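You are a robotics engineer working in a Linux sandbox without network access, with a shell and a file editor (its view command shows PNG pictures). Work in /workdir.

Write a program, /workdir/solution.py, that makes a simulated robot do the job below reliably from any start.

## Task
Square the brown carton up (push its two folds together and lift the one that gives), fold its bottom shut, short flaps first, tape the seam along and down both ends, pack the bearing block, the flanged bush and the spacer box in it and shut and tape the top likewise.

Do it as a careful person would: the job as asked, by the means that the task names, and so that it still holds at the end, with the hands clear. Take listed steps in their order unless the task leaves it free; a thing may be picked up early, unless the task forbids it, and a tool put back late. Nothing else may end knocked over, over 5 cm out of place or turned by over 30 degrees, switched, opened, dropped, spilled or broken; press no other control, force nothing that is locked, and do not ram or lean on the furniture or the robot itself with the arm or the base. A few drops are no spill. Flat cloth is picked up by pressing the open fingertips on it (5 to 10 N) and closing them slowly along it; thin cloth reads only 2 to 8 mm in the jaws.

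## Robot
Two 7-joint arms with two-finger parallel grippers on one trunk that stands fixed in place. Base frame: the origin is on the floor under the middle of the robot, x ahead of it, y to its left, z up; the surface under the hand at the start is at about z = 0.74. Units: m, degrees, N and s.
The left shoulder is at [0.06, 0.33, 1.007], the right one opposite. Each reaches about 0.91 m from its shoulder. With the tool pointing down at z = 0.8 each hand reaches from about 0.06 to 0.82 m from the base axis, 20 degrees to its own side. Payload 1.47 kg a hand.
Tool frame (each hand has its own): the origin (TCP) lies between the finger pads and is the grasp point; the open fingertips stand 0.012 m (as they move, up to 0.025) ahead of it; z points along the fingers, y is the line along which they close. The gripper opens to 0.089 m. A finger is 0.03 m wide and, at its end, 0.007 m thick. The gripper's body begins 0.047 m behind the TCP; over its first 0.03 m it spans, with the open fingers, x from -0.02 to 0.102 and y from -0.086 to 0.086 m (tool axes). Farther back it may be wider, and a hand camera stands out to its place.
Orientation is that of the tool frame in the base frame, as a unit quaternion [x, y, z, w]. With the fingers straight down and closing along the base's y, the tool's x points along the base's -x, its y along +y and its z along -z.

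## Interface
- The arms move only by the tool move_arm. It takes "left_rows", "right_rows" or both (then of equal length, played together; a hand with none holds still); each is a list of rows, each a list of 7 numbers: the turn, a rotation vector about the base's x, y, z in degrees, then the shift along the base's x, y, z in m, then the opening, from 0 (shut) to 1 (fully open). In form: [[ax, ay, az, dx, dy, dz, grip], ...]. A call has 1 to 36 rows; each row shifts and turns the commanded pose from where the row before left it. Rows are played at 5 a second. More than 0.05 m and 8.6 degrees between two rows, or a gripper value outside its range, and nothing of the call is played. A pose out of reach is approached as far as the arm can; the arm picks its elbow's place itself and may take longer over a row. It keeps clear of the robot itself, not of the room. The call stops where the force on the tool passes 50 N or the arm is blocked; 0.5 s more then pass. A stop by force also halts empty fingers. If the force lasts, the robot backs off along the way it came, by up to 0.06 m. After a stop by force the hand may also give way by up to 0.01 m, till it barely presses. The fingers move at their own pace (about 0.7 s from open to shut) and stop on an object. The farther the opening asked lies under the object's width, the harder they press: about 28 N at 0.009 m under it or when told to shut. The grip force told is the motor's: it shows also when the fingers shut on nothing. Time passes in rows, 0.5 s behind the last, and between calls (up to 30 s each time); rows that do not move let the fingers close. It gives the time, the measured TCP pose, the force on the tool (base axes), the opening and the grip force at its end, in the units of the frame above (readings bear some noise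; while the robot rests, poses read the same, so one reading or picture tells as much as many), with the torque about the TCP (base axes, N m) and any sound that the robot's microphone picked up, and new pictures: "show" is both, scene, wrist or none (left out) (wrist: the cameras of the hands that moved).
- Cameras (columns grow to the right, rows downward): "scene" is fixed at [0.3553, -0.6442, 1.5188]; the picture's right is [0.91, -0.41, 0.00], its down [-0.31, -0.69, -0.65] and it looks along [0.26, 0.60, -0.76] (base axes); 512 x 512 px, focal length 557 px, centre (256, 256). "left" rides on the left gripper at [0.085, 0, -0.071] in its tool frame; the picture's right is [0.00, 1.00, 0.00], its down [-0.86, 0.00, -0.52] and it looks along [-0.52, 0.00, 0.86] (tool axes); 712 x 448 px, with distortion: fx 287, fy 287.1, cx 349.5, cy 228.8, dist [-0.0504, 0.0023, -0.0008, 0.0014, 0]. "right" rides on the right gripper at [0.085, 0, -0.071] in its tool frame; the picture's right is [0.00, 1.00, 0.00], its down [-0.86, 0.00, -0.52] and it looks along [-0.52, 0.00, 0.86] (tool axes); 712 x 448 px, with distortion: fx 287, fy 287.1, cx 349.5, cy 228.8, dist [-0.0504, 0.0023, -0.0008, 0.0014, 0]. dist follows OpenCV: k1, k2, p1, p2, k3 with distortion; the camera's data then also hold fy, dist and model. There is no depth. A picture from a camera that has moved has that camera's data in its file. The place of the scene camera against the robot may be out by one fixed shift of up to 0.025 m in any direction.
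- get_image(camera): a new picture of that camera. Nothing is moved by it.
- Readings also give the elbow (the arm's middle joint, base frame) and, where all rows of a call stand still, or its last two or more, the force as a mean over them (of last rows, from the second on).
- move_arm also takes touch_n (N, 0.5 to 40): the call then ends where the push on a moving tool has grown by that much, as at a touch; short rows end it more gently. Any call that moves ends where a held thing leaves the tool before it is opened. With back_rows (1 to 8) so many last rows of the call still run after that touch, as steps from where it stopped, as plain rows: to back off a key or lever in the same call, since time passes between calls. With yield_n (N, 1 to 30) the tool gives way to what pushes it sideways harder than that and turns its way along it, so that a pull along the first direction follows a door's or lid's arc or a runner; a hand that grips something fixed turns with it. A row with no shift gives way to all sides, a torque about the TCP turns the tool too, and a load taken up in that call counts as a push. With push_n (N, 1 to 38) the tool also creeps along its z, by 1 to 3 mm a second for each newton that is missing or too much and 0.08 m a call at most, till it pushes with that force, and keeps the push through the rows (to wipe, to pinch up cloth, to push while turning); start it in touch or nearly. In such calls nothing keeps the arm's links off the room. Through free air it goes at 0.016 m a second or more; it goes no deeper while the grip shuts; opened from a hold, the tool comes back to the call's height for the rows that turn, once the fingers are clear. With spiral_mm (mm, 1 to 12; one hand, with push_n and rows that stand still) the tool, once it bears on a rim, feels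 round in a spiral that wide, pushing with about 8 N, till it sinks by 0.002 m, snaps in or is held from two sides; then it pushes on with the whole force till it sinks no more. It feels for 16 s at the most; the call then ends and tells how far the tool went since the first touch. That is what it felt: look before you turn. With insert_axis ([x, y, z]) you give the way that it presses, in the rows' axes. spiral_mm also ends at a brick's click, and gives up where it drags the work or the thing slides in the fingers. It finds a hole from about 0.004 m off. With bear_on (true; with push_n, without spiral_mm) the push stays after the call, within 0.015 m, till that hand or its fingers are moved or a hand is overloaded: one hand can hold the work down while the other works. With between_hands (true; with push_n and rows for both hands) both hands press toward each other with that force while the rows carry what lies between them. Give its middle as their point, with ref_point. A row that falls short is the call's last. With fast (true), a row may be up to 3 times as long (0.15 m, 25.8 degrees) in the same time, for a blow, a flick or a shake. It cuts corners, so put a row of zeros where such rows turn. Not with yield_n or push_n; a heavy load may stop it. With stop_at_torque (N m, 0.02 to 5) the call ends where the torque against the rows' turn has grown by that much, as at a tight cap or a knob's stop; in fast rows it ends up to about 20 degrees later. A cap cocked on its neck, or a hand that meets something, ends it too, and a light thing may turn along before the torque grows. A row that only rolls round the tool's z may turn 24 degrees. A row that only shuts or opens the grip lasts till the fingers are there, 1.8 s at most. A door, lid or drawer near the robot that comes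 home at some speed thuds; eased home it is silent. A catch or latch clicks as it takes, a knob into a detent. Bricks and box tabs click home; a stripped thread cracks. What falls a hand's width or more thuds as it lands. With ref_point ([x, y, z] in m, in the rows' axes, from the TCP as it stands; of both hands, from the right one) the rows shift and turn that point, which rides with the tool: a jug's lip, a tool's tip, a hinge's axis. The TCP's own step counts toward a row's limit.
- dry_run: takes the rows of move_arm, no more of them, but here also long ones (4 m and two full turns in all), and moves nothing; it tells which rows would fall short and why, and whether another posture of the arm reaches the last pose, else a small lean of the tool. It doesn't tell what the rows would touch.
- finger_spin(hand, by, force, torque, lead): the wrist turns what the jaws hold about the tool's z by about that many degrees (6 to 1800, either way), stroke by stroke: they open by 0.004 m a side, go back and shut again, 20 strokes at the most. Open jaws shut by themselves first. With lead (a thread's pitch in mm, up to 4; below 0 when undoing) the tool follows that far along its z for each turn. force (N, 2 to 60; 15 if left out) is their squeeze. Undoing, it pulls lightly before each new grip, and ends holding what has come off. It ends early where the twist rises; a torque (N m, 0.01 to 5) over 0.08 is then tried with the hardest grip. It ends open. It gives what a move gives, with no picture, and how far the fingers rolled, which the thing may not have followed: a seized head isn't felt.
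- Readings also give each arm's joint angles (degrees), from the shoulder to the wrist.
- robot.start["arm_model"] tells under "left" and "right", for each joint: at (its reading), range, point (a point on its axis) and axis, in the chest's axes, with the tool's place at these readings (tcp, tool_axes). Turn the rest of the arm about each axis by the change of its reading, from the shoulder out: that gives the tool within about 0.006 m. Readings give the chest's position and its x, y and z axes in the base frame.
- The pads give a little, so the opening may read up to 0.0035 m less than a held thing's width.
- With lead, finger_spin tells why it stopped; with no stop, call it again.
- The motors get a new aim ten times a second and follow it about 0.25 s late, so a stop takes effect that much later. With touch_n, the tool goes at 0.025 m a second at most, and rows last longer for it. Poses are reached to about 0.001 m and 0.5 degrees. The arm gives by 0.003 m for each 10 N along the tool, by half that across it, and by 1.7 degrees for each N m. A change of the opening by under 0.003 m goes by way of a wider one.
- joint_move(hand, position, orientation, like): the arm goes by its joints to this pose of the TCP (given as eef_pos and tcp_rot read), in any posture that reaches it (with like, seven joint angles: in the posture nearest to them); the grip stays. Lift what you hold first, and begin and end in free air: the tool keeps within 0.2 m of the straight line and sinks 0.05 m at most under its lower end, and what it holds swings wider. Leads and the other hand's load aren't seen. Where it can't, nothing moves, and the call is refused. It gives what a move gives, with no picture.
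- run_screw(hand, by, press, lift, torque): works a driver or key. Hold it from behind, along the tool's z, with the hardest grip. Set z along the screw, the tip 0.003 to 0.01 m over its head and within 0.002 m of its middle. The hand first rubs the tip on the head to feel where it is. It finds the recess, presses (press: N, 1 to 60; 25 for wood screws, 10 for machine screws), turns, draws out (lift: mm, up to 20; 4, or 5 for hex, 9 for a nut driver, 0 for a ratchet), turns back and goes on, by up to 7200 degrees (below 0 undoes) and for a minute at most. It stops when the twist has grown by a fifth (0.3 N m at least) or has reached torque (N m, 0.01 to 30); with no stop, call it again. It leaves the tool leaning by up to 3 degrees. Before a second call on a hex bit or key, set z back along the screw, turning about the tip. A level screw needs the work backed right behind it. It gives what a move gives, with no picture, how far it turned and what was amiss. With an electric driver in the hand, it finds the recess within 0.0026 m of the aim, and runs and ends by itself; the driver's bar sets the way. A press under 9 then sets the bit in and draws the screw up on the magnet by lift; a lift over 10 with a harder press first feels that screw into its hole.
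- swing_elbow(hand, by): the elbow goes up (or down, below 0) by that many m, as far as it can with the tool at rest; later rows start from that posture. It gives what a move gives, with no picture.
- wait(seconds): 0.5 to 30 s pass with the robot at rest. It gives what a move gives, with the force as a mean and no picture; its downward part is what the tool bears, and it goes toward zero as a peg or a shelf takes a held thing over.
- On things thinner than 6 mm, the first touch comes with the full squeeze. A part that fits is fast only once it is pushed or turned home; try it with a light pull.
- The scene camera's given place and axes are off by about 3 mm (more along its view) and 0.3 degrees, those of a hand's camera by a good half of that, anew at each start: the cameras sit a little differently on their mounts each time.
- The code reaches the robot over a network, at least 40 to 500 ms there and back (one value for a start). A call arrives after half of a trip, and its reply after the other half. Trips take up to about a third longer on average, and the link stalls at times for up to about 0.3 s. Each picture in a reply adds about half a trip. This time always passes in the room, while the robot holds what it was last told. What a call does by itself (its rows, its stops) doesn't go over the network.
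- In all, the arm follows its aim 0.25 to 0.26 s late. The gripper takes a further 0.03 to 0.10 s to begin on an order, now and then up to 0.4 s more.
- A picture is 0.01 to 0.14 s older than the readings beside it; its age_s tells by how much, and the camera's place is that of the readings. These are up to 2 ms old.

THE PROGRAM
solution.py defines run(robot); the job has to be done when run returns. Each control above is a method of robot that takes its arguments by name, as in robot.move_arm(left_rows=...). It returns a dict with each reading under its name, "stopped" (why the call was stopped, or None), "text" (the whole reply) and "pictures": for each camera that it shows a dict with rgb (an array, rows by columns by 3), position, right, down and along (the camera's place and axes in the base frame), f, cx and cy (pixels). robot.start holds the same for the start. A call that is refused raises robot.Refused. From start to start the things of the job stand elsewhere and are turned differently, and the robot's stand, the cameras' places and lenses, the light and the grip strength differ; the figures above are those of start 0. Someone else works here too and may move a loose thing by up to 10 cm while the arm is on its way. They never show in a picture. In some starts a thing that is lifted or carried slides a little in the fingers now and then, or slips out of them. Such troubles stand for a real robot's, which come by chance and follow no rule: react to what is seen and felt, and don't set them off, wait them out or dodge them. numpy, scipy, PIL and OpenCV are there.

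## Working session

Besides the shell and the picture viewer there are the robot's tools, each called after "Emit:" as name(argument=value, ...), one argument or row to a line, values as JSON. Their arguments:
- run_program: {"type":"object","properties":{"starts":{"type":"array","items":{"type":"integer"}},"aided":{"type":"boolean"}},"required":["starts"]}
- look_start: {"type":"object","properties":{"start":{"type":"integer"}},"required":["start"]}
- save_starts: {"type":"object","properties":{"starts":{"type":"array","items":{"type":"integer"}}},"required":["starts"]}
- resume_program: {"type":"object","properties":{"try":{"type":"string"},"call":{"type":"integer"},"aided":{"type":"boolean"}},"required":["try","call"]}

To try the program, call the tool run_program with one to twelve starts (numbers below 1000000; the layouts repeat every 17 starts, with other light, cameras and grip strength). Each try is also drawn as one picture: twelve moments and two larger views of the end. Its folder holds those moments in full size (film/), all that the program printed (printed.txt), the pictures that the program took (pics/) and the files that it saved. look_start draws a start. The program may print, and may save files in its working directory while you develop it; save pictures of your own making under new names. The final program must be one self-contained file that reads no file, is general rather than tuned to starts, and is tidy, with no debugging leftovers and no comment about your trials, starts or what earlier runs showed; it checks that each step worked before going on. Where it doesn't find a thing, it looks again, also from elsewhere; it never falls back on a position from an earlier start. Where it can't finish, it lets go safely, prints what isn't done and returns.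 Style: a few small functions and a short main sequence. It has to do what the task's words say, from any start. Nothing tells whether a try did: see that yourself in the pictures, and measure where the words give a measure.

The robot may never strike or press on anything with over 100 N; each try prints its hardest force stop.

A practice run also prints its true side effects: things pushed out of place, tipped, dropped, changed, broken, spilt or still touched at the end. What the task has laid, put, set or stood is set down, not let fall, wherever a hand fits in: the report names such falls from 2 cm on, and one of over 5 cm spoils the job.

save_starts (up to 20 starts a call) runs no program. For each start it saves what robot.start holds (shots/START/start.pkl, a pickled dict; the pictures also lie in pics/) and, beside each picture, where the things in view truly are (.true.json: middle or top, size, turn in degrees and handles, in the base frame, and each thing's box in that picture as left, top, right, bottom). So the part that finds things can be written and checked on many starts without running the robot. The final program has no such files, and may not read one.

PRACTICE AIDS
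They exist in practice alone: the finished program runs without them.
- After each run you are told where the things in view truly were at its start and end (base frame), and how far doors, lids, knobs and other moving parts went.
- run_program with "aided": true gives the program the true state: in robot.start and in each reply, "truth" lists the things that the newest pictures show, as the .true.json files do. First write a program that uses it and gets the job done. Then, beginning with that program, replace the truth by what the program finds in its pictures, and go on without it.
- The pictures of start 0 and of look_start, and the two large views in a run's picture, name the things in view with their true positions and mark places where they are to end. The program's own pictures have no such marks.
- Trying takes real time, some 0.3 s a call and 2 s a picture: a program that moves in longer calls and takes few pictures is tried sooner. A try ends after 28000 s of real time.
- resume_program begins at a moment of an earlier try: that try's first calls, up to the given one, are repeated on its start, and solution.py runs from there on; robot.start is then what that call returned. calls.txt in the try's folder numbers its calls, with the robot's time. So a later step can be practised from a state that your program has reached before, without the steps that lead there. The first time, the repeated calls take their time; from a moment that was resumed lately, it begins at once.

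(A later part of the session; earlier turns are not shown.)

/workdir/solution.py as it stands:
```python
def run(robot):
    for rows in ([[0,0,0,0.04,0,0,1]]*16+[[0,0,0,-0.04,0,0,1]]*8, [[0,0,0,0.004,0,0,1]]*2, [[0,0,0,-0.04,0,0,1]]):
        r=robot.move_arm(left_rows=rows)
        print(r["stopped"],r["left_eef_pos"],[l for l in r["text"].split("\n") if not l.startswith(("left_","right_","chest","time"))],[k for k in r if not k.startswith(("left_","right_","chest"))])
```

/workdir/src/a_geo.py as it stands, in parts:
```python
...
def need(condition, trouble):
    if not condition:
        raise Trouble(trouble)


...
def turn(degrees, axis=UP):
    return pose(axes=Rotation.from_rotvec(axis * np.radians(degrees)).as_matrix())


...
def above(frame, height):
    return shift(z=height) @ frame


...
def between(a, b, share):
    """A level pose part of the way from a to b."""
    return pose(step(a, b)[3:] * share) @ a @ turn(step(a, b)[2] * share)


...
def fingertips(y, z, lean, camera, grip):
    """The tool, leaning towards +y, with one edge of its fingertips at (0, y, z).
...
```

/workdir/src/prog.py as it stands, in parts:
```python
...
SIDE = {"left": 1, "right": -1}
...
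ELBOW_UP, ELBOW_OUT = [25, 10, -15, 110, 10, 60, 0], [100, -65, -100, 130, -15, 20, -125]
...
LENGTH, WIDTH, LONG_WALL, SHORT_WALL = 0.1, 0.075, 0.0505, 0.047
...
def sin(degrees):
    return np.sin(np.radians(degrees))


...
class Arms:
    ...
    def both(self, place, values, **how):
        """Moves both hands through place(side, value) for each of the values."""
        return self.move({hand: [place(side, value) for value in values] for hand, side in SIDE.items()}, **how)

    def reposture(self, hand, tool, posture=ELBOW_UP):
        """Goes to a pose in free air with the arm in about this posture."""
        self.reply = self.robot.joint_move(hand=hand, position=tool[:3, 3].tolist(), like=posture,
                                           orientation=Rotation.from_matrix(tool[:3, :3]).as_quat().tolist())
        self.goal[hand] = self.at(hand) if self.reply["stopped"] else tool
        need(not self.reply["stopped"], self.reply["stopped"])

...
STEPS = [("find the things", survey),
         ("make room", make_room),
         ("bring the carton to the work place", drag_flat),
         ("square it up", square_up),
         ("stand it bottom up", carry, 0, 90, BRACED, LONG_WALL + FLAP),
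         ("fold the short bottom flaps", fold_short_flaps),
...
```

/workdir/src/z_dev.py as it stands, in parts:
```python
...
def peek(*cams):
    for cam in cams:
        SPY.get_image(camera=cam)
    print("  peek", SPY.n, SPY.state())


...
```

```bash
cd /workdir/src; tail -c +29001 d_job.py; cat z_dev.py mk.py; cat ../dev/sm.sh ../dev/lg.sh
```

```text
# ================================================================ DEV
import pickle, sys, base64, traceback, time as _time
np.set_printoptions(precision=4, suppress=True, linewidth=200)
FL = ["left bottom flap", "right bottom flap", "front bottom flap", "back bottom flap", "left top flap", "right top flap", "front top flap", "back top flap"]
LIM = np.array([[-175, 175], [-116, 118], [-175, 175], [-3, 181], [-175, 175], [-95, 178], [-175, 175]])


class Spy:
    def __init__(s, robot):
        s.r, s.start, s.Refused, s.n, s.truth, s.t, s.looks, s.arms = robot, robot.start, robot.Refused, CFG.get("call", 0), {}, robot.start.get("time", 0), [], None
        s.log = open("log.txt", "w")

    def where(s):
        fs = [f for f in traceback.extract_stack() if f.name not in ("move", "play", "go", "both", "call", "where", "look", "reposture", "attempt", "traced", "<lambda>", "<listcomp>")]
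        return "/".join(f"{f.name}:{f.lineno}" for f in fs[-2:] if f.name != "run")

    def __getattr__(s, name):
        def call(**kw):
            s.n += 1
            r = getattr(s.r, name)(**kw)
            s.t = r.get("time") or s.t
            t = r.get("truth")
            for x in ((t["things"] if isinstance(t, dict) else t) if t else []):
                s.truth[x["name"]] = dict(x, t=s.t, n=s.n)
            line = f"{s.n} t={s.t:.0f} {name[:5]} {s.where()}"
            flag = ""
            if "left_eef_pos" in r:
                for h in SIDE:
                    if h + "_rows" in kw or kw.get("hand") == h or norm(r[h + "_force"]) > 3:
                        T = pose(r[h + "_eef_pos"], Rotation.from_quat(r[h + "_tcp_rot"]).as_matrix())
                        e = step(s.arms.goal[h], T) * (name == "move_arm")
                        F = np.array(r.get(h + "_mean force", r[h + "_force"]))
                        q = np.array(r[h + "_joint angles"])
                        line += f" |{h[0]} p={np.round(T[:3, 3], 3).tolist()} e={np.round(e[3:] * 1000).astype(int).tolist()},{norm(e[:3]):.0f} F={F.round(1).tolist()} w={r[h + '_width'] * 1000:.1f} J={np.round(q).astype(int).tolist()}".replace(", ", ",")
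                        if norm(e[3:]) > 0.005 + 0.001 * norm(F) and not r["stopped"] or norm(e[:3]) > 5: flag += " ERR"
                        if np.minimum(q - LIM[:, 0], LIM[:, 1] - q).min() < 6: flag += " LIM"
                        if norm(F) > 28: flag += " FORCE"
                hd = r["text"].partition("heard: ")[2].partition("\n")[0]
                if hd: line += " heard " + hd
                if hd.replace("rip", "").replace("snap", "").strip(", "): flag += " SOUND"
                if r["stopped"]:
                    line += " STOP " + r["stopped"][11:70]
                    if "as was asked" not in r["stopped"] and ("left the tool" not in r["stopped"] or any(h + " hand" in r["stopped"] for h in s.arms.loads)): flag += " STOP"
            if "ERR" in flag and not r["stopped"]: flag += " TEXT " + repr([l for l in r["text"].split("\n") if not l.startswith(("left_", "right_", "chest", "time"))])[:300]
            s.log.write(line + flag + "\n"); s.log.flush()
            for p in (r.get("pictures") or {}).values(): p["n"] = s.n
            return r
        return call

    def fresh(s):
        return {k: x for k, x in s.truth.items() if x["n"] >= s.n - 1}

    def state(s):
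        T = s.fresh()
        g = lambda n: f"{T['brown carton ' + n]['now']:.0f}" if "brown carton " + n in T else "?"
        return " ".join(["walls", g("left wall"), g("right wall"), g("back wall"), "bot"] + [g(n) for n in FL[:4]] + ["top"] + [g(n) for n in FL[4:]])


_print = print
def print(*a):
    _print(*a)
    SPY.log.write(" ".join(map(str, a)) + "\n"); SPY.log.flush()


def true_carton(T, shape, guess):
    if shape == "flat":
        if "brown carton" in T:
            c = T["brown carton"]
            return shift(*c["centre"][:2], TABLE) @ turn(c["yaw"] + 90), 0
        a, b = np.array(T["brown carton left bottom flap"]["pivot"]), np.array(T["brown carton back bottom flap"]["pivot"])
        ax = np.array(T["brown carton left wall"]["axis"])
        return shift(*a[:2], TABLE) @ aim(UP, -ax) @ shift(0.047, -0.025), 0
    loc = {"brown carton": [0, 0, -0.07675], "brown carton back wall": [0, 0, 0.07675], "brown carton left wall": [0, 0.10175, 0], "brown carton right wall": [0, -0.10175, 0]}
    P, Q = [], []
    for n, x in T.items():
        if n in loc:
            P.append(loc[n]); Q.append(x["centre"])
        elif n.endswith("flap") and n.startswith("brown"):
            w, e = n.split()[2:4]
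            s = 1 if e == "top" else -1
            P.append({"left": [s * .047, .1, 0], "right": [s * .047, -.1, 0], "front": [s * .0505, 0, -.075], "back": [s * .0505, 0, .075]}[w]); Q.append(x["pivot"])
    P, Q = np.array(P), np.array(Q)
    R = Rotation.align_vectors(Q - Q.mean(0), P - P.mean(0))[0].as_matrix()
    c = Q.mean(0) - R @ P.mean(0)
    axes = np.c_[R, -R].T
    return shift(c[0], c[1], guess[2, 3]) @ aim(UP, axes[np.argmax(axes @ guess[:3, 0])]), (round(c[2] - guess[2, 3], 4), round(np.degrees(np.arccos(min(1, axes[:, 2].max()))), 1))


def true_thing(T, name):
    x = T.get("red tape gun" if name == "tape gun" else name)
    if x is None: return None
    if name == "tape gun": return pose(x["centre"]) @ turn(x["yaw"]) @ shift(0.035, 0.011, 0.024)
    return shift(*x["centre"][:2], TABLE) @ turn(0 if "bush" in name else x["yaw"])


def fmt(T):
    return "None" if T is None else f"({T[0, 3]:.3f},{T[1, 3]:.3f},{heading(T):.1f})"


def dif(A, B, sym=360):
    if A is None or B is None: return "n/a"
    D = inv(A) @ B
    return f"[{D[0, 3] * 1000:.1f},{D[1, 3] * 1000:.1f},{(heading(D) + sym / 2) % sym - sym / 2:.1f}]"


_find, _find_carton, _fit, _vinit, _gih, _roll = find, find_carton, Model.fit, View.__init__, gun_in_hand, Roller.roll
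SC = []
def log(*a): SPY.log.write(" ".join(map(str, a)).replace("np.float64", "") + "\n"); SPY.log.flush()
def fit(*a):
    r = _fit(*a); SC.append(round(float(r[0]), 2)); return r
def vinit(self, picture, brown):
    _vinit(self, picture, brown); self.n = picture["n"]
def roll(self, *a):
    r = _roll(self, *a); log("  rolled", a[-1], "rips", r, "offset", (self.offset * 1000).round(1)); return r
Model.fit, View.__init__, Roller.roll = fit, vinit, roll
def gun_in_hand(view, e):
    g = _gih(view, e); log("  inhand", ((inv(e @ ROLLER) @ g @ ROLLER)[:3, 3] * 1000).round(1), step(e, g)[:3].round(1), SC[-1]); return g


def find(views, name):
    SC.clear()
    v = _find(views, name)
    t = true_thing(SPY.fresh(), name)
    SPY.looks.append(dict(kind=name, n=SPY.n, ns=[w.n for w in views], truth=SPY.fresh(), got=v))
    log("  see", SPY.n, name, "true", fmt(t), "vis", fmt(v and v[0]), v and v[1], dif(t, v and v[0], 180), sorted(SC)[::-1][:3])
    return v


def find_carton(views, shape, guess, wide):
    v = _find_carton(views, shape, guess, wide)
    try:
        t, extra = true_carton(SPY.fresh(), shape, guess)
    except Exception:
        t, extra = None, ""
    SPY.looks.append(dict(kind="carton", shape=shape, guess=guess, n=SPY.n, ns=[w.n for w in views], truth=SPY.fresh(), true=t, got=v))
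    log(f"  carton {SPY.n} {shape}: score {SC[-1]} off plan {dif(guess, v)}", f"err {dif(t, v)} {extra} {SPY.state()}" if t is not None else "")
    return v


def peek(*cams):
    for cam in cams:
        SPY.get_image(camera=cam)
    print("  peek", SPY.n, SPY.state())


def run(robot):
    global SPY
    SPY = Spy(robot)
    if "state" in CFG:
        job, arms = Job.__new__(Job), Arms.__new__(Arms)
        job.__dict__, arms.__dict__ = pickle.loads(base64.b64decode(CFG["state"]))
        job.arms, arms.robot = arms, SPY
    else:
        job = Job(SPY)
    SPY.arms = job.arms
    states = {}
    def keep(i):
        a = {k: v for k, v in job.arms.__dict__.items() if k != "robot"}
        a["reply"] = {k: v for k, v in a["reply"].items() if k not in ("pictures", "truth")}
        states[i] = (SPY.n, pickle.dumps(({k: v for k, v in job.__dict__.items() if k != "arms"}, a)))
    def traced(job, do, *a):
        try:
            do(job, *a)
        except (Trouble, robot.Refused) as e:
            print("TROUBLE", SPY.n, STEPS[i][0], repr(e)[:160], [f"{f.name}:{f.lineno}" for f in traceback.extract_tb(e.__traceback__)][1:3])
            raise
    try:
        for i in range(CFG.get("first", 0), min(len(STEPS), CFG.get("last", 99) + 1)):
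            keep(i)
            log(f"S{i} {STEPS[i][0]} call {SPY.n} t={SPY.t:.0f}" + (f" work {fmt(job.work)}" if i == 1 else ""))
            e = attempt(job, traced, *STEPS[i][1:])
            if e:
                print("GAVE UP", i, STEPS[i][0], e); break
        else:
            keep(i + 1)
            print(f"DONE call {SPY.n} t={SPY.t:.0f}")
    except Exception:
        print(traceback.format_exc()[-900:])
    pickle.dump(states, open("states.pkl", "wb")); pickle.dump(SPY.looks, open("looks.pkl", "wb"))
#!/usr/bin/env python3
"""mk.py [final] [truth=things,carton] [last=N] [from=RUN:STAGE] [loud=1] [extra=file]"""
import sys, pickle, base64, glob, subprocess
args = dict(a.split('=') if '=' in a else (a, 1) for a in sys.argv[1:])
src = ''.join(open(f'/workdir/src/{f}.py').read() for f in ('a_geo', 'b_arms', 'c_see', 'd_job'))
open('/workdir/src/prog.py', 'w').write(src)
if 'final' not in args:
    cfg = dict(truth=args.get('truth', '').split(','), last=int(args.get('last', 99)), loud=int(args.get('loud', 0)))
    if 'from' in args:
        run, stage = args['from'].split(':')
        d = glob.glob(f'/workdir/runs/{run}*')[0]
        n, st = pickle.load(open(d + '/states.pkl', 'rb'))[int(stage)]
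        cfg.update(first=int(stage), call=n, state=base64.b64encode(st).decode())
        print('resume', d.split('/')[-1], n)
    src += f'\n\nCFG = {cfg!r}\n' + open('/workdir/src/z_dev.py').read()
    if 'extra' in args: src += open(args['extra']).read()
open('/workdir/solution.py', 'w').write(src)
compile(src, 'solution.py', 'exec')
print(len(src.split('\n')), 'lines;', subprocess.getoutput('date'))
#!/bin/bash
# sm.sh RUN : flags and scores of each try
for d in /workdir/runs/$1*; do f=$d/log.txt
echo "== $(basename $d) $(grep -o 'work ([^)]*)' $f) minscore $(grep '  carton' $f | grep -o 'score [0-9.]*' | sort | head -2 | cut -c7- | xargs) rips $(grep rolled $f | awk '{print $4}' | xargs) $(grep -h inhand $f | sed 's/\] \[.*\]/]/' | xargs) LIM $(grep -c LIM $f)"
grep -h "ERR\|FORCE\|SOUND\| STOP$\|vis None\|plan n/a" $f | sed 's/ J=[^ ]*//g; s/ move_//' | cut -c1-${2:-230} | head -${3:-6}
done
#!/bin/bash
# lg.sh RUN from to [nojoints]
f=$(ls -d /workdir/runs/$1* | head -1)/log.txt
awk -v a=$2 -v b=$3 '$1+0>=a && $1+0<=b' $f | sed 's/ move_//' | if [ -n "$4" ]; then sed 's/ J=[^ ]*//g'; else cat; fi
```

```bash
cd /workdir; ls runs | tail -8; for d in runs/036*; do echo == $d; grep -n "left the tool\|TROUBLE\|GAVE" $d/log.txt | sed 's/ J=[^ ]*//g' | cut -c1-330 | head -24; done
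```

```text
034_start16
035_start10
035_start15
035_start6
036_start10
036_start15
036_start3
037_start6
== runs/036_start10
79:66 t=130 move_ square_up:576 |r p=[0.526,-0.122,0.92] e=[-1,4,-8],0 F=[-0.3,0.4,0.4] w=52.6 STOP row 4 (right hand): the held thing left the tool; the comma
167:143 t=294 move_ tape:764 |l p=[0.465,0.032,0.949] e=[1,0,13],1 F=[1.2,0.3,6.3] w=44.3 |r p=[0.478,-0.593,0.989] e=[-1,1,-82],0 F=[-0.4,0.0,0.9] w=0.1 heard thud STOP row 11 (right hand): the held thing left the tool; the comm SOUND STOP
168:TROUBLE 143 tape the bottom Trouble('a thing slipped out of the fingers') ['tape:764', 'go:183']
183:157 t=317 move_ tape:761/bear_down:740 |l p=[0.467,0.03,0.949] e=[2,-1,13],0 F=[-1.8,0.9,5.4] w=44.5 STOP row 1 (left hand): the held thing left the tool; the comman
215:184 t=366 move_ tape:767 |l p=[0.464,0.032,0.949] e=[-1,1,-18],0 F=[-0.2,-0.4,0.1] w=44.2 heard rip STOP row 4 (left hand): the held thing left the tool; the comman
476:408 t=829 move_ tape:767 |l p=[0.46,0.035,0.876] e=[1,0,-20],0 F=[0.1,-0.2,-0.2] w=43.6 STOP row 3 (left hand): the held thing left the tool; the comman
== runs/036_start15
79:66 t=154 move_ square_up:576 |r p=[0.489,-0.121,0.919] e=[-1,5,-9],0 F=[0.6,0.0,0.3] w=53.0 STOP row 4 (right hand): the held thing left the tool; the comma
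94:79 t=187 move_ carry:597 |l p=[0.499,0.132,0.876] e=[8,7,-15],70 F=[0.8,0.0,-0.8] w=53.6 |r p=[0.492,-0.129,0.876] e=[1,-4,-15],70 F=[-0.2,-0.6,-0.9] w=52.8 STOP row 8 (left hand): the held thing left the tool; the comman ERR ERR
112:TROUBLE 94 stand it bottom up Trouble('the carton does not look as it should') ['carry:600', 'see_carton:459']
189:GAVE UP 4 stand it bottom up the carton does not look as it should
== runs/036_start3
79:66 t=138 move_ square_up:576 |r p=[0.559,-0.121,0.918] e=[-1,5,-10],0 F=[0.7,-0.1,0.8] w=52.9 STOP row 4 (right hand): the held thing left the tool; the comma
186:159 t=350 move_ tape:767 |l p=[0.496,0.03,0.95] e=[0,1,-18],0 F=[0.4,0.8,-0.7] w=44.7 STOP row 4 (left hand): the held thing left the tool; the comman
202:174 t=388 move_ roll:977/roll:716 |r p=[0.342,0.095,1.019] e=[-1,1,4],0 F=[-1.2,0.1,-4.2] w=21.8 heard rip STOP row 7 (left hand): the held thing left the tool; the comman
211:TROUBLE 182 tape the bottom Trouble('the roller does not bear on the carton') ['tape:770', 'roll:977']
292:TROUBLE 254 set it straight Refused('it found no way there; nothing moved') ['carry:592', 'reposture:191']
304:TROUBLE 265 set it straight Refused('it found no way there; nothing moved') ['carry:592', 'reposture:191']
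316:TROUBLE 276 set it straight Refused('it found no way there; nothing moved') ['carry:592', 'reposture:191']
328:TROUBLE 287 set it straight Refused('it found no way there; nothing moved') ['carry:592', 'reposture:191']
340:TROUBLE 298 set it straight Refused('it found no way there; nothing moved') ['carry:592', 'reposture:191']
345:GAVE UP 9 set it straight it found no way there; nothing moved
```

```bash
cd /workdir; cat runs/037*/printed.txt | head -60 | cut -c1-400; grep -h "left the tool" runs/036_start15/calls.txt | cut -c1-400 | head; ls runs/036_start15
```

```text
None [0.7167, 0.134, 0.9842] ['left hand out of reach, approached as far as the arm can: row 7 (row 7: the arm is stretched; short by 0.005 m and 0.0 degrees)', "left joints allow a turn about the tool's z of: [10.0, -340.0]"] ['stopped', 'text', 'time', 'left hand out of reach, approached as far as the arm can', "left joints allow a turn about the tool's z of", 'truth', 'pictures']
None [0.7187, 0.1341, 0.9816] ['left hand out of reach, approached as far as the arm can: row 2 (row 2: the arm is stretched; short by 0.006 m and 0.0 degrees)', "left joints allow a turn about the tool's z of: [10.0, -340.0]"] ['stopped', 'text', 'time', 'left hand out of reach, approached as far as the arm can', "left joints allow a turn about the tool's z of", 'truth', 'pictures']
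None [0.6792, 0.134, 0.9818] ["left joints allow a turn about the tool's z of: [10.0, -360.0]"] ['stopped', 'text', 'time', "left joints allow a turn about the tool's z of", 'truth', 'pictures']
calls.txt
film
film.png
log.txt
looks.pkl
pics
printed.txt
solution.py
states.pkl
```

```bash
cd /workdir; dev/lg.sh 036_start15 72 84 1 | cut -c1-330; echo; dev/lg.sh 036_start3 158 183 1 | cut -c1-300; sed -n 79,81p runs/036_start15/calls.txt | cut -c1-600; dev/lg.sh 036_start10 152 162 1 | cut -c1-250
```

```text
72 t=164 get_i square_up:577/see_carton:455
73 t=164 get_i square_up:577/see_carton:455
74 t=170 joint carry:592 |l p=[0.501,0.258,1.018] e=[0,0,0],0 F=[-0.6,0.3,-0.4] w=88.8
75 t=173 joint carry:592 |r p=[0.483,-0.254,1.019] e=[0,0,0],0 F=[0.2,-0.8,-0.3] w=88.8
76 t=174 carry:593 |l p=[0.499,0.219,0.949] e=[-1,0,0],0 F=[-1.0,0.1,0.4] w=53.8 |r p=[0.484,-0.215,0.949] e=[0,0,0],0 F=[0.0,-0.2,0.2] w=52.6
77 t=181 carry:594 |l p=[0.497,0.148,0.819] e=[0,0,1],0 F=[0.4,0.4,0.2] w=53.8 |r p=[0.488,-0.144,0.819] e=[1,1,0],0 F=[-0.1,0.7,0.1] w=52.6
78 t=184 carry:595 |l p=[0.498,0.132,0.818] e=[1,5,-1],0 F=[-0.3,7.6,0.2] w=53.2 |r p=[0.489,-0.128,0.819] e=[2,-5,0],0 F=[0.6,-7.9,1.4] w=53.2
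79 t=187 carry:597 |l p=[0.499,0.132,0.876] e=[8,7,-15],70 F=[0.8,0.0,-0.8] w=53.6 |r p=[0.492,-0.129,0.876] e=[1,-4,-15],70 F=[-0.2,-0.6,-0.9] w=52.8 STOP row 8 (left hand): the held thing left the tool; the comman ERR ERR
80 t=190 carry:597 |l p=[0.494,0.128,0.893] e=[2,3,2],0 F=[1.3,8.1,4.1] w=54.3 |r p=[0.493,-0.13,0.893] e=[2,-5,2],0 F=[-0.9,-7.9,1.9] w=53.5
81 t=193 carry:598 |l p=[0.49,0.138,0.867] e=[-1,-1,1],0 F=[-0.4,1.5,0.3] w=52.8 |r p=[0.49,-0.139,0.866] e=[-1,0,0],0 F=[0.0,-0.4,0.0] w=52.7
82 t=195 carry:599 |l p=[0.491,0.216,0.966] e=[0,-1,0],0 F=[0.5,0.7,0.6] w=52.8 |r p=[0.49,-0.217,0.965] e=[-1,0,0],0 F=[0.2,-0.4,-0.1] w=52.7
83 t=200 carry:600/see_carton:452 |l p=[0.445,0.209,1.109] e=[-1,-1,1],0 F=[-0.1,0.1,0.4] w=88.7 |r p=[0.446,-0.21,1.108] e=[0,0,0],0 F=[0.5,0.4,-0.4] w=88.8
84 t=201 joint carry:600/see_carton:454 |l p=[0.446,0.21,1.109] e=[0,0,0],0 F=[0.3,1.3,0.6] w=88.7

158 t=348 roll:977/roll:716 |l p=[0.499,0.03,0.946] e=[3,1,9],1 F=[-3.4,1.4,16.9] w=46.0 |r p=[0.593,-0.008,1.127] e=[0,0,6],0 F=[0.4,-0.6,5.3] w=21.8 heard rip
159 t=350 tape:767 |l p=[0.496,0.03,0.95] e=[0,1,-18],0 F=[0.4,0.8,-0.7] w=44.7 STOP row 4 (left hand): the held thing left the tool; the comman
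160 t=351 tape:767 |l p=[0.497,0.029,0.968] e=[0,0,0],0 F=[0.9,-0.1,-0.1] w=44.7 |r p=[0.593,-0.008,1.126] e=[1,-1,0],0 F=[0.5,-0.3,-3.5] w=21.8
161 t=357 tape:768 |l p=[0.616,0.059,0.954] e=[1,2,0],0 F=[0.3,0.7,0.1] w=70.7 |r p=[0.593,-0.008,1.127] e=[1,-1,0],0 F=[-0.2,0.8,-3.1] w=21.8
162 t=358 tape:769/bear_down:740 |l p=[0.617,0.06,0.94] e=[2,4,7],1 F=[-0.6,1.6,10.5] w=72.2 |r p=[0.593,-0.008,1.127] e=[1,-1,0],0 F=[-0.3,0.0,-3.5] w=21.8
163 t=360 tape:769/bear_down:740 |l p=[0.617,0.06,0.94] e=[2,3,9],0 F=[-1.4,1.9,12.5] w=72.5 |r p=[0.593,-0.008,1.127] e=[1,-1,0],0 F=[0.2,-0.4,-3.5] w=21.8
164 t=361 roll:977/roll:716 |l p=[0.617,0.06,0.94] e=[2,3,9],0 F=[-1.3,1.5,12.9] w=72.5 |r p=[0.593,-0.01,1.126] e=[0,-1,5],1 F=[-0.0,0.5,2.7] w=21.8
165 t=363 roll:977/roll:716 |l p=[0.617,0.06,0.94] e=[2,3,9],0 F=[-0.8,1.6,12.8] w=72.5 |r p=[0.594,-0.01,1.126] e=[1,-1,5],0 F=[-0.2,0.0,4.0] w=21.8
166 t=367 roll:977/roll:716 |l p=[0.617,0.06,0.94] e=[2,3,9],0 F=[-0.9,1.3,13.1] w=72.5 |r p=[0.527,0.017,1.129] e=[1,-2,6],1 F=[0.7,-0.4,3.3] w=21.8 heard rip
167 t=371 roll:977/roll:716 |l p=[0.617,0.06,0.94] e=[2,3,9],0 F=[-0.9,1.2,12.9] w=72.5 |r p=[0.461,0.045,1.12] e=[1,-1,6],1 F=[0.3,-0.2,3.5] w=21.8 heard rip, rip
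168 t=374 roll:977/roll:716 |l p=[0.617,0.06,0.94] e=[2,3,9],0 F=[-1.0,1.1,12.4] w=72.5 |r p=[0.41,0.066,1.105] e=[0,-1,5],1 F=[-0.2,0.2,3.7] w=21.8 heard rip
169 t=377 roll:977/roll:716 |l p=[0.617,0.06,0.94] e=[2,3,9],0 F=[-1.1,1.2,13.1] w=72.5 |r p=[0.362,0.085,1.084] e=[-1,-1,4],2 F=[0.3,0.2,3.4] w=21.8 heard rip
170 t=379 roll:977/roll:716 |l p=[0.617,0.06,0.94] e=[2,3,9],0 F=[-1.2,1.4,12.7] w=72.5 |r p=[0.362,0.085,1.084] e=[-1,-1,3],2 F=[0.6,0.1,3.2] w=21.8
171 t=383 roll:977/roll:716 |l p=[0.617,0.06,0.94] e=[2,3,9],1 F=[-1.0,1.0,12.8] w=72.5 |r p=[0.338,0.096,1.056] e=[-2,0,-1],1 F=[-3.1,1.2,-3.9] w=21.8 heard rip
172 t=384 roll:977/roll:716 |l p=[0.617,0.059,0.94] e=[3,3,9],1 F=[0.1,0.2,12.5] w=72.5 |r p=[0.339,0.095,1.056] e=[-3,1,-1],1 F=[-4.8,1.1,-3.7] w=21.8
173 t=386 roll:977/roll:716 |l p=[0.617,0.059,0.94] e=[3,2,9],1 F=[0.4,0.2,12.3] w=72.5 |r p=[0.34,0.095,1.036] e=[-3,1,-1],1 F=[-4.8,1.8,-3.5] w=21.8 heard rip
174 t=388 roll:977/roll:716 |r p=[0.342,0.095,1.019] e=[-1,1,4],0 F=[-1.2,0.1,-4.2] w=21.8 heard rip STOP row 7 (left hand): the held thing left the tool; the comman
175 t=390 roll:977/roll:716 |r p=[0.343,0.094,1.015] e=[0,0,0],0 F=[-0.8,-0.1,-4.4] w=21.8
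176 t=391 roll:977/roll:716 |r p=[0.348,0.092,1.015] e=[0,0,0],0 F=[-0.4,0.1,-4.1] w=21.8
177 t=393 roll:977/roll:716 |r p=[0.352,0.09,1.015] e=[0,0,1],0 F=[-0.0,-0.1,-4.5] w=21.8
178 t=394 roll:977/roll:716 |r p=[0.357,0.088,1.015] e=[0,0,1],0 F=[0.0,0.1,-4.5] w=21.8
179 t=396 roll:977/roll:716 |r p=[0.363,0.086,1.015] e=[0,0,1],1 F=[-0.1,0.2,-3.7] w=21.8
180 t=397 roll:977/roll:716 |r p=[0.369,0.083,1.015] e=[1,0,1],0 F=[-0.4,0.2,-4.0] w=21.8
181 t=398 roll:977/roll:716 |r p=[0.373,0.082,1.015] e=[0,0,1],1 F=[-0.0,0.1,-4.2] w=21.8
182 t=400 roll:977/roll:716 |r p=[0.378,0.079,1.015] e=[0,0,1],0 F=[0.4,-0.1,-3.9] w=21.8
183 t=401 let_go:828 |r p=[0.378,0.079,1.015] e=[0,0,1],0 F=[-0.3,-0.3,-3.9] w=21.8
79 186.7 s move_arm
80 190.5 s move_arm
81 193.2 s move_arm
152 t=307 get_i see_carton:455
153 t=307 get_i see_carton:455
154 t=314 tape:758 |l p=[0.473,0.03,0.999] e=[3,1,1],0 F=[0.2,-0.6,-0.2] w=88.8
155 t=315 tape:759 |l p=[0.472,0.027,0.944] e=[2,-2,6],0 F=[0.1,-1.3,8.3] w=90.9
156 t=316 tape:760 |l p=[0.467,0.03,0.947] e=[3,-1,6],0 F=[-1.5,-1.2,6.1] w=58.3
157 t=317 tape:761/bear_down:740 |l p=[0.467,0.03,0.949] e=[2,-1,13],0 F=[-1.8,0.9,5.4] w=44.5 STOP row 1 (left hand): the held thing left the tool; the comman
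158 t=318 tape:761/bear_down:740 |l p=[0.467,0.03,0.946] e=[2,-2,9],1 F=[-5.1,1.7,20.9] w=46.1
159 t=320 tape:761/bear_down:740 |l p=[0.467,0.03,0.946] e=[2,-2,7],1 F=[-1.4,0.6,17.0] w=45.2
160 t=323 tape:762/pick:472 |l p=[0.467,0.03,0.946] e=[2,-2,7],1 F=[-2.9,0.5,17.9] w=45.2 |r p=[0.479,-0.594,0.881] e=[-1,1,0],0 F=[0.1,0.2,-0.9] w=89.0
161 t=324 pick:473/locate:431 |l p=[0.467,0.03,0.946] e=[2,-2,7],1 F=[-1.5,0.3,17.2] w=45.2 |r p=[0.479,-0.593,0.881] e=[-1,1,0],0 F=[0.0,0.2,0.1] w=89.0
162 t=324 get_i pick:473/locate:431
```

View /workdir/runs/036_start15/film.png

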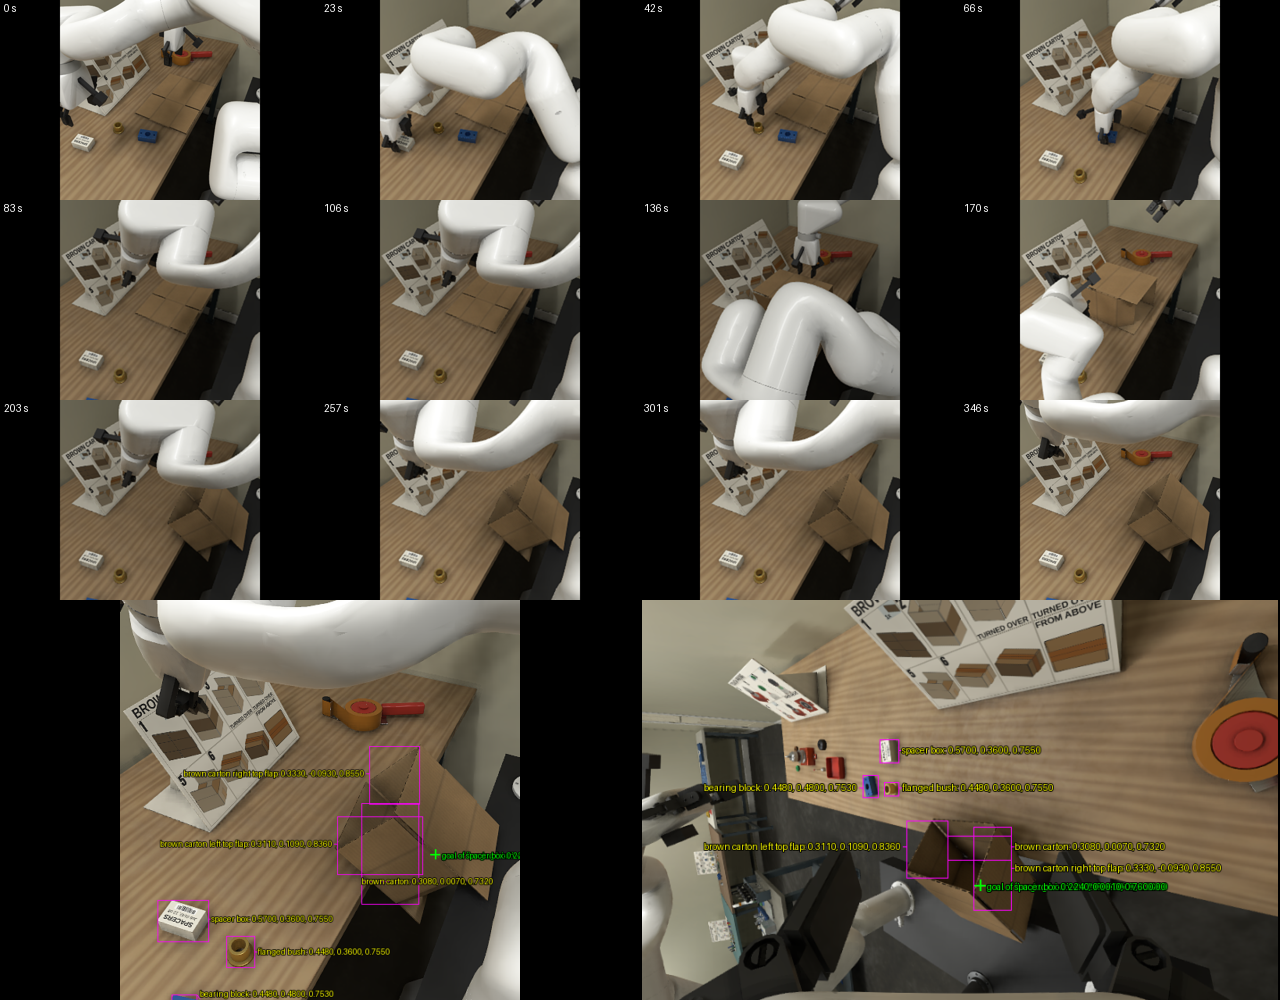

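```bash
cd /workdir; for d in runs/036_start10 runs/035_start6; do echo == $d; grep -n "square_up:57[3-6]\|carry:59[5-9]\|tape:77[4-5]\|set_down.*tape\|drag_flat" $d/log.txt | grep -v see_carton | sed 's/ J=[^ ]*//g; s/ p=[^ ]*//g' | cut -c1-200 | head -50; done; grep -h -A3 -B3 "left the tool" runs/03[0-6]*/printed.txt | head -20
```

```text
== runs/036_start10
56:45 t=80 move_ drag_flat:530 |r e=[0,0,0],0 F=[-0.5,-0.1,0.0] w=88.6
57:46 t=81 move_ drag_flat:531 |r e=[1,1,4],0 F=[-3.7,-0.6,8.1] w=89.2
58:47 t=86 move_ drag_flat:532 |r e=[0,0,4],0 F=[-0.3,-1.3,7.6] w=89.2
59:48 t=87 move_ drag_flat:533 |r e=[-3,-1,-1],0 F=[0.5,-0.4,-0.1] w=88.8
76:63 t=121 move_ square_up:573 |l e=[-3,0,0],0 F=[0.3,-0.1,0.6] w=0.1 |r e=[1,2,7],0 F=[-2.4,-1.3,12.2] w=54.2
77:64 t=127 move_ square_up:574 |l e=[-2,0,-1],0 F=[-4.2,2.0,-0.7] w=0.1 |r e=[4,1,7],1 F=[1.7,-2.0,10.7] w=54.5 LIM
78:65 t=129 move_ square_up:575 |l e=[1,0,1],0 F=[0.1,-0.1,-0.1] w=0.1 |r e=[3,1,7],1 F=[1.5,-1.2,9.6] w=54.5
79:66 t=130 move_ square_up:576 |r e=[-1,4,-8],0 F=[-0.3,0.4,0.4] w=52.6 STOP row 4 (right hand): the held thing left the tool; the comma
80:67 t=131 move_ square_up:576 |r e=[0,-1,-1],0 F=[-0.3,-0.8,0.2] w=52.6
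93:78 t=156 move_ carry:595 |l e=[1,4,0],0 F=[-0.7,6.9,0.0] w=54.3 |r e=[2,-5,-1],0 F=[0.3,-6.9,1.7] w=53.4
94:79 t=160 move_ carry:597 |l e=[1,4,0],0 F=[-0.3,8.0,0.1] w=54.0 |r e=[3,-5,-1],1 F=[0.9,-7.7,-0.4] w=53.4
95:80 t=163 move_ carry:598 |l e=[0,1,0],0 F=[0.0,-0.7,0.0] w=53.3 |r e=[-1,-1,1],0 F=[-0.3,-0.1,-0.1] w=52.8
96:81 t=165 move_ carry:599 |l e=[0,1,1],0 F=[0.4,0.5,0.4] w=53.3 |r e=[1,-2,2],0 F=[0.9,0.7,0.4] w=52.8
241:208 t=421 move_ tape:774 |l e=[-2,1,-3],0 F=[0.6,-0.2,0.4] w=70.7 |r e=[0,1,-1],0 F=[0.1,-0.2,0.3] w=32.8
254:219 t=447 move_ carry:595 |l e=[5,6,0],1 F=[4.5,7.8,0.0] w=53.6 |r e=[0,-2,1],0 F=[-5.4,-7.2,2.3] w=53.5
255:220 t=451 move_ carry:597 |l e=[3,4,-1],1 F=[0.3,7.9,-0.6] w=53.6 |r e=[2,-5,-1],0 F=[-0.3,-8.7,-0.9] w=53.5
256:221 t=454 move_ carry:598 |l e=[0,0,0],0 F=[0.9,-0.1,0.5] w=52.8 |r e=[0,0,1],0 F=[-0.2,-0.6,-0.4] w=52.8
257:222 t=455 move_ carry:599 |l e=[-4,2,-1],0 F=[-0.1,0.2,-0.1] w=52.8 |r e=[1,-1,-1],0 F=[-0.8,-0.4,-0.2] w=52.8
270:233 t=480 move_ carry:595 |l e=[3,6,0],1 F=[1.7,7.6,0.7] w=53.6 |r e=[0,-4,1],0 F=[-1.9,-7.9,1.6] w=53.4
271:234 t=484 move_ carry:597 |l e=[2,6,-1],1 F=[0.6,7.5,-0.7] w=53.6 |r e=[3,-4,0],0 F=[-0.2,-7.4,0.2] w=53.4
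272:235 t=486 move_ carry:598 |l e=[-1,1,0],0 F=[-0.3,-0.6,-1.0] w=52.8 |r e=[0,1,0],0 F=[0.0,0.5,0.1] w=52.7
273:236 t=488 move_ carry:599 |l e=[1,1,1],0 F=[-0.2,-0.7,-0.7] w=52.8 |r e=[-2,-2,0],0 F=[-0.4,0.5,-0.9] w=52.7
286:247 t=512 move_ carry:595 |l e=[2,5,0],0 F=[-1.1,8.0,0.8] w=53.6 |r e=[4,-5,0],0 F=[0.4,-8.2,0.9] w=53.2
287:248 t=516 move_ carry:597 |l e=[2,4,0],0 F=[-0.8,8.1,-0.3] w=53.4 |r e=[2,-5,0],0 F=[0.9,-7.4,-1.0] w=53.8
288:249 t=519 move_ carry:598 |l e=[0,0,2],0 F=[-0.1,0.0,0.6] w=52.8 |r e=[0,0,0],0 F=[-0.1,-0.9,-0.8] w=52.8
289:250 t=520 move_ carry:599 |l e=[0,1,2],0 F=[0.3,0.3,-0.1] w=52.8 |r e=[-2,-2,3],0 F=[-0.1,0.2,0.1] w=52.8
501:431 t=884 move_ tape:774 |l e=[0,-1,0],0 F=[-0.9,-0.1,-0.4] w=71.0 |r e=[2,0,0],1 F=[0.1,0.6,0.2] w=32.8
== runs/035_start6
74:59 t=108 move_ drag_flat:393 |r e=[-1,0,-1],0 F=[0.4,0.9,-0.1] w=89.0
75:60 t=109 move_ drag_flat:394 |r e=[1,-1,4],0 F=[-1.4,-0.2,6.0] w=89.1
76:61 t=114 move_ drag_flat:395 |r e=[3,-1,4],0 F=[1.5,-1.8,4.5] w=88.5
77:62 t=116 move_ drag_flat:396 |r e=[0,-1,1],0 F=[0.2,-0.6,0.0] w=88.5
  peek 121 walls 88 88 92 bot 91 90 47 -2 top 0 -0 -1 3
  135 folded: off plan [5.2,-1.9,1.5] ((0.0008), (0.0)) vis n/a walls 90 90 90 bot 86 87 35 42 top 0 -0 1 -1
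S7 tape the bottom call 135 t=243
! STOP 163 t=301 move_ tape:630 |l p=[0.493,0.031,0.949] e=[-1,-1,-18],0 F=[0.1,-1.0,0.9] w=44.4 J=[-50,-31,84,132,49,28,161] STOP row 4 (left hand): the held thing left the tool; the comman
TROUBLE 163 Slipped('stopped in row 4 (left hand): the held thing left the tool; the commanded pose is now the measured one') ['tape:630', 'go:171', 'move:149']
--
  212 open across: off plan [-1.0,-1.2,-0.3] ((-0.0013), (0.3)) vis n/a walls 89 89 91 bot 90 90 90 90 top 0 0 1 1
  224 open: off plan [-0.9,-2.0,0.3] ((-0.0013), (0.2)) vis n/a walls 89 89 91 bot 90 90 90 90 top 0 0 -1 1
S9 pack the parts call 224 t=447
! ERR STOP 231 t=457 move_ pack:663/pack_part:656 |l p=[0.464,0.359,0.874] e=[-63,358,-107],60 F=[0.5,0.8,0.9] w=0.2 J=[-10,-10,4,147,11,34,-44] STOP row 8 (left hand): the held thing left the tool; the comman
TROUBLE 231 Slipped('stopped in row 8 (left hand): the held thing left the tool; the commanded pose is now the measured one') ['pack:663', 'pack_part:656', 'go:171', 'move:149']
--
  122 folded: off plan [2.9,-1.2,1.4] ((0.0008), (0.0)) vis n/a walls 90 90 90 bot 86 87 40 45 top 0 -0 1 -0
S7 tape the bottom call 122 t=276
! SOUND 133 t=302 move_ tape:631 |l p=[0.429,0.04,0.946] e=[1,-1,9],1 F=[-3.4,1.6,17.5] w=46.1 J=[-34,-43,72,142,67,37,143] |r p=[0.505,-0.501,1.074] e=[-1,-1,3],0 F=[0.1,-0.3,-0.5] w=22.1 J=[15,-22,-45,128,32,50,-80] heard thud
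! ERR STOP 134 t=303 move_ tape:632/__init__:558 |l p=[0.43,0.04,0.949] e=[2,-1,13],1 F=[-0.3,0.9,6.7] w=42.5 J=[-34,-44,71,142,66,37,143] |r p=[0.506,-0.499,1.071] e=[-124,-419,9],161 F=[-0.1,0.6,-0.2] w=0.0 J=[15,-22,-45,128,32,50,-80] STOP row 2 (right hand): the held thing left the tool; the comma
TROUBLE 134 Slipped('stopped in row 2 (right hand): the held thing left the tool; the commanded pose is now the measured one') ['tape:632', '__init__:558', 'go:171', 'move:149']
```

```bash
cd /workdir; grep -h "left the tool" -r runs/*/printed.txt runs/*/log.txt | sed 's/ J=[^ ]*//g; s/ p=[^ ]*//g' | cut -c1-420 | awk 'length>0' | sort -u | head -30
```

```text
   (left the tool, going on)
   STOP: stopped in row 2 (left hand): the held thing left the tool; the commanded pose is now the measured one
! ERR STOP 134 t=303 move_ tape:632/__init__:558 |l e=[2,-1,13],1 F=[-0.3,0.9,6.7] w=42.5 |r e=[-124,-419,9],161 F=[-0.1,0.6,-0.2] w=0.0 STOP row 2 (right hand): the held thing left the tool; the comma
! ERR STOP 231 t=457 move_ pack:663/pack_part:656 |l e=[-63,358,-107],60 F=[0.5,0.8,0.9] w=0.2 STOP row 8 (left hand): the held thing left the tool; the comman
! STOP 163 t=301 move_ tape:630 |l e=[-1,-1,-18],0 F=[0.1,-1.0,0.9] w=44.4 STOP row 4 (left hand): the held thing left the tool; the comman
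125 t=247 move_ tape:623/bear_down:603 |l e=[0,-1,11],1 F=[-0.5,0.5,3.6] w=44.4 STOP row 1 (left hand): the held thing left the tool; the comman
130 t=248 move_ tape:628/bear_down:608 |l e=[0,-3,11],1 F=[-1.7,0.1,3.9] w=43.9 STOP row 2 (left hand): the held thing left the tool; the comman
134 t=303 move_ tape:632/__init__:558 |l e=[2,-1,13],1 F=[-0.3,0.9,6.7] w=42.5 |r e=[-124,-419,9],161 F=[-0.1,0.6,-0.2] w=0.0 STOP row 2 (right hand): the held thing left the tool; the comma ERR STOP
143 t=294 move_ tape:764 |l e=[1,0,13],1 F=[1.2,0.3,6.3] w=44.3 |r e=[-1,1,-82],0 F=[-0.4,0.0,0.9] w=0.1 heard thud STOP row 11 (right hand): the held thing left the tool; the comm SOUND STOP
149 t=280 move_ tape:635 |l e=[-1,2,-16],0 F=[0.0,0.4,-0.1] w=44.1 STOP row 4 (left hand): the held thing left the tool; the comman
157 t=317 move_ tape:761/bear_down:740 |l e=[2,-1,13],0 F=[-1.8,0.9,5.4] w=44.5 STOP row 1 (left hand): the held thing left the tool; the comman
159 t=350 move_ tape:767 |l e=[0,1,-18],0 F=[0.4,0.8,-0.7] w=44.7 STOP row 4 (left hand): the held thing left the tool; the comman
161 t=357 move_ tape:635 |l e=[1,1,-17],0 F=[-0.3,0.2,-0.6] w=43.7 STOP row 4 (left hand): the held thing left the tool; the comman
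162 t=296 move_ tape:638 |l e=[-1,0,-18],0 F=[0.3,-0.1,-0.1] w=44.1 STOP row 4 (left hand): the held thing left the tool; the comman
163 t=301 move_ tape:630 |l e=[-1,-1,-18],0 F=[0.1,-1.0,0.9] w=44.4 STOP row 4 (left hand): the held thing left the tool; the comman STOP
166 t=307 move_ tape:628 |l e=[0,1,-15],0 F=[0.2,0.0,2.6] w=44.3 STOP row 4 (left hand): the held thing left the tool; the comman
174 t=388 move_ roll:977/roll:716 |r e=[-1,1,4],0 F=[-1.2,0.1,-4.2] w=21.8 heard rip STOP row 7 (left hand): the held thing left the tool; the comman
184 t=366 move_ tape:767 |l e=[-1,1,-18],0 F=[-0.2,-0.4,0.1] w=44.2 heard rip STOP row 4 (left hand): the held thing left the tool; the comman
231 t=457 move_ pack:663/pack_part:656 |l e=[-63,358,-107],60 F=[0.5,0.8,0.9] w=0.2 STOP row 8 (left hand): the held thing left the tool; the comman ERR STOP
339 t=792 move_ tape:635 |l e=[0,1,-18],0 F=[0.0,-0.2,0.5] w=44.6 STOP row 4 (left hand): the held thing left the tool; the comman
408 t=829 move_ tape:767 |l e=[1,0,-20],0 F=[0.1,-0.2,-0.2] w=43.6 STOP row 3 (left hand): the held thing left the tool; the comman
66 t=113 move_ square_up:438 |r e=[0,4,-8],0 F=[-0.5,-0.7,0.0] w=52.9 STOP row 4 (right hand): the held thing left the tool; the comma
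66 t=126 move_ square_up:432 |r e=[0,5,-9],0 F=[0.1,-0.7,3.9] w=53.3 STOP row 4 (right hand): the held thing left the tool; the comma
66 t=130 move_ square_up:576 |r e=[-1,4,-8],0 F=[-0.3,0.4,0.4] w=52.6 STOP row 4 (right hand): the held thing left the tool; the comma
66 t=136 move_ square_up:438 |r e=[-1,5,-8],0 F=[-0.2,-0.1,0.0] w=52.5 STOP row 4 (right hand): the held thing left the tool; the comma
66 t=138 move_ square_up:576 |r e=[-1,5,-10],0 F=[0.7,-0.1,0.8] w=52.9 STOP row 4 (right hand): the held thing left the tool; the comma
66 t=154 move_ square_up:576 |r e=[-1,5,-9],0 F=[0.6,0.0,0.3] w=53.0 STOP row 4 (right hand): the held thing left the tool; the comma
79 t=187 move_ carry:597 |l e=[8,7,-15],70 F=[0.8,0.0,-0.8] w=53.6 |r e=[1,-4,-15],70 F=[-0.2,-0.6,-0.9] w=52.8 STOP row 8 (left hand): the held thing left the tool; the comman ERR ERR
80 t=162 move_ square_up:438 |r e=[0,6,-9],0 F=[0.0,-0.5,-0.3] w=52.8 STOP row 4 (right hand): the held thing left the tool; the comma
TROUBLE 134 Slipped('stopped in row 2 (right hand): the held thing left the tool; the commanded pose is now the measured one') ['tape:632', '__init__:558', 'go:171', 'move:149']
```

```bash
cd /workdir/src; sed -i "s|w={r\[h + '_width'\] \* 1000:.1f} J=|w={r[h + '_width'] * 1000:.1f}/{r[h + '_finger_force']:.1f} J=|" z_dev.py; cat > x2.py <<'EOF'

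def carry(job, yaw, roll, shape, height):
    arms, start, end = job.arms, job.carton @ turn(-yaw), above(job.work, height)

    def clamp(side, share, gap, lift=0.0):
        return (above(between(start, end, share), lift) @ turn(roll * (share - 0.5), Y)
                @ fingertips(side * ((WIDTH if yaw else LENGTH) + gap), 0, side * 55, -side, 0.6))

    for hand, side in SIDE.items():
        arms.reposture(hand, clamp(side, 0, 0.13, 0.2), ELBOW_OUT)
    arms.both(lambda side, lift: clamp(side, 0, 0.09, lift), [0.13], grip=0.6)
    need(not arms.both(lambda side, gap: clamp(side, 0, gap), [0.02], touch_n=10), "something is in the way")
    arms.both(lambda side, gap: clamp(side, 0, gap), [-0.0015], speed=0.03, settle=True)
    for sh in np.linspace(0, 1, 19)[1:]:
        arms.both(lambda side, share: clamp(side, share, -0.0015, 0.025 + 0.035 * sin(2 * roll * share)), [sh], speed=0.1)
    peek("scene")
STEPS[4] = (STEPS[4][0], carry) + STEPS[4][2:]
EOF
./mk.py from=036_start15:4 last=4 extra=x2.py
```

```text
resume 036_start15 73
1060 lines; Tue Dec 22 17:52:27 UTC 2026
```

Emit:
resume_program(
  try="036_start15",
  call=73,
  aided=true,
)

```text
start 15: the program ran to its end; ended at 206 s after 24 calls; force stops 0; side effects: carton right is still touched; carton left is still touched; picture: runs/038_start15/film.png
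truly, at the start (base frame, m): brown carton middle [0.446, -0.017, 0.742], turned -91.0 degrees; bearing block middle [0.451, 0.17, 0.753], turned -163.0 degrees; brown carton inside top [0.402, -0.016, 0.818], turned -91.0 degrees; flanged bush middle [0.58, 0.189, 0.755], turned -93.0 degrees; spacer box middle [0.65, 0.315, 0.755], turned 9.0 degrees; brown carton left wall middle [0.447, 0.008, 0.748], turned to 2.0 degrees (shut 90.0, open 0.0); brown carton left top flap middle [0.532, 0.006, 0.748], turned to 0.0 degrees (shut 90.0, open 0.0); brown carton front top flap middle [0.535, -0.019, 0.742], turned to 0.0 degrees (shut 90.0, open 0.0); brown carton back wall middle [0.443, -0.167, 0.751], turned to 178.0 degrees (shut 90.0, open 0.0); brown carton left bottom flap middle [0.362, 0.009, 0.748], turned to 0.0 degrees (shut 90.0, open 0.0); brown carton front bottom flap middle [0.357, -0.016, 0.742], turned to 0.0 degrees (shut 90.0, open 0.0); brown carton back top flap middle [0.532, -0.169, 0.751], turned to 0.0 degrees (shut 90.0, open 0.0); brown carton back bottom flap middle [0.354, -0.165, 0.751], turned to 0.0 degrees (shut 90.0, open 0.0); leaflet middle [0.782, -0.051, 0.873], turned -87.0 degrees
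truly, at the end (base frame, m): brown carton middle [0.417, 0.002, 0.891], turned -90.0 degrees; bearing block middle [0.448, 0.48, 0.753], turned -163.0 degrees; flanged bush middle [0.448, 0.36, 0.755], turned -94.0 degrees; spacer box middle [0.57, 0.36, 0.755], turned 9.0 degrees; brown carton right wall middle [0.495, -0.101, 0.89], turned to 88.3 degrees (shut 90.0, open 0.0); brown carton left wall middle [0.494, 0.102, 0.892], turned to 88.3 degrees (shut 90.0, open 0.0); brown carton left top flap middle [0.493, 0.103, 0.807], turned to 0.0 degrees (shut 90.0, open 0.0); brown carton right bottom flap middle [0.495, -0.102, 0.975], turned to -0.0 degrees (shut 90.0, open 0.0); brown carton right top flap middle [0.494, -0.101, 0.805], turned to -0.0 degrees (shut 90.0, open 0.0); brown carton left bottom flap middle [0.493, 0.074, 0.965], turned to 45.5 degrees (shut 90.0, open 0.0); brown carton back wall middle [0.571, -0.001, 0.891], turned to 91.7 degrees (shut 90.0, open 0.0); brown carton front top flap middle [0.417, 0.003, 0.803], turned to 0.2 degrees (shut 90.0, open 0.0); brown carton back bottom flap middle [0.571, -0.002, 0.979], turned to 0.0 degrees (shut 90.0, open 0.0); brown carton back top flap middle [0.57, 0.0, 0.802], turned to 0.0 degrees (shut 90.0, open 0.0); brown carton front bottom flap middle [0.418, 0.001, 0.98], turned to 0.0 degrees (shut 90.0, open 0.0); leaflet middle [0.782, -0.051, 0.873], turned -87.0 degrees
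truly, parts that move: brown carton left wall turns from 90 (shut) to 0 (open) degrees: 2 at the start, 2 to 110.8 on the way, 88.3 at the end; brown carton left top flap turns from 90 (shut) to 0 (open) degrees: 0 at the start, 0 to 0 on the way, 0 at the end; brown carton front top flap turns from 90 (shut) to 0 (open) degrees: 0 at the start, 0 to 0.2 on the way, 0.2 at the end; brown carton back wall turns from 90 (shut) to 0 (open) degrees: 178 at the start, 69.2 to 178 on the way, 91.7 at the end; brown carton left bottom flap turns from 90 (shut) to 0 (open) degrees: 0 at the start, 0 to 90.9 on the way, 45.5 at the end; brown carton front bottom flap turns from 90 (shut) to 0 (open) degrees: 0 at the start, -0.3 to 0.1 on the way, 0 at the end; brown carton back top flap turns from 90 (shut) to 0 (open) degrees: 0 at the start, 0 to 0 on the way, 0 at the end; brown carton back bottom flap turns from 90 (shut) to 0 (open) degrees: 0 at the start, 0 to 0 on the way, 0 at the end
  peek 97 walls 88 88 92 bot 46 -0 0 0 top 0 -0 0 0
DONE call 97 t=205
```

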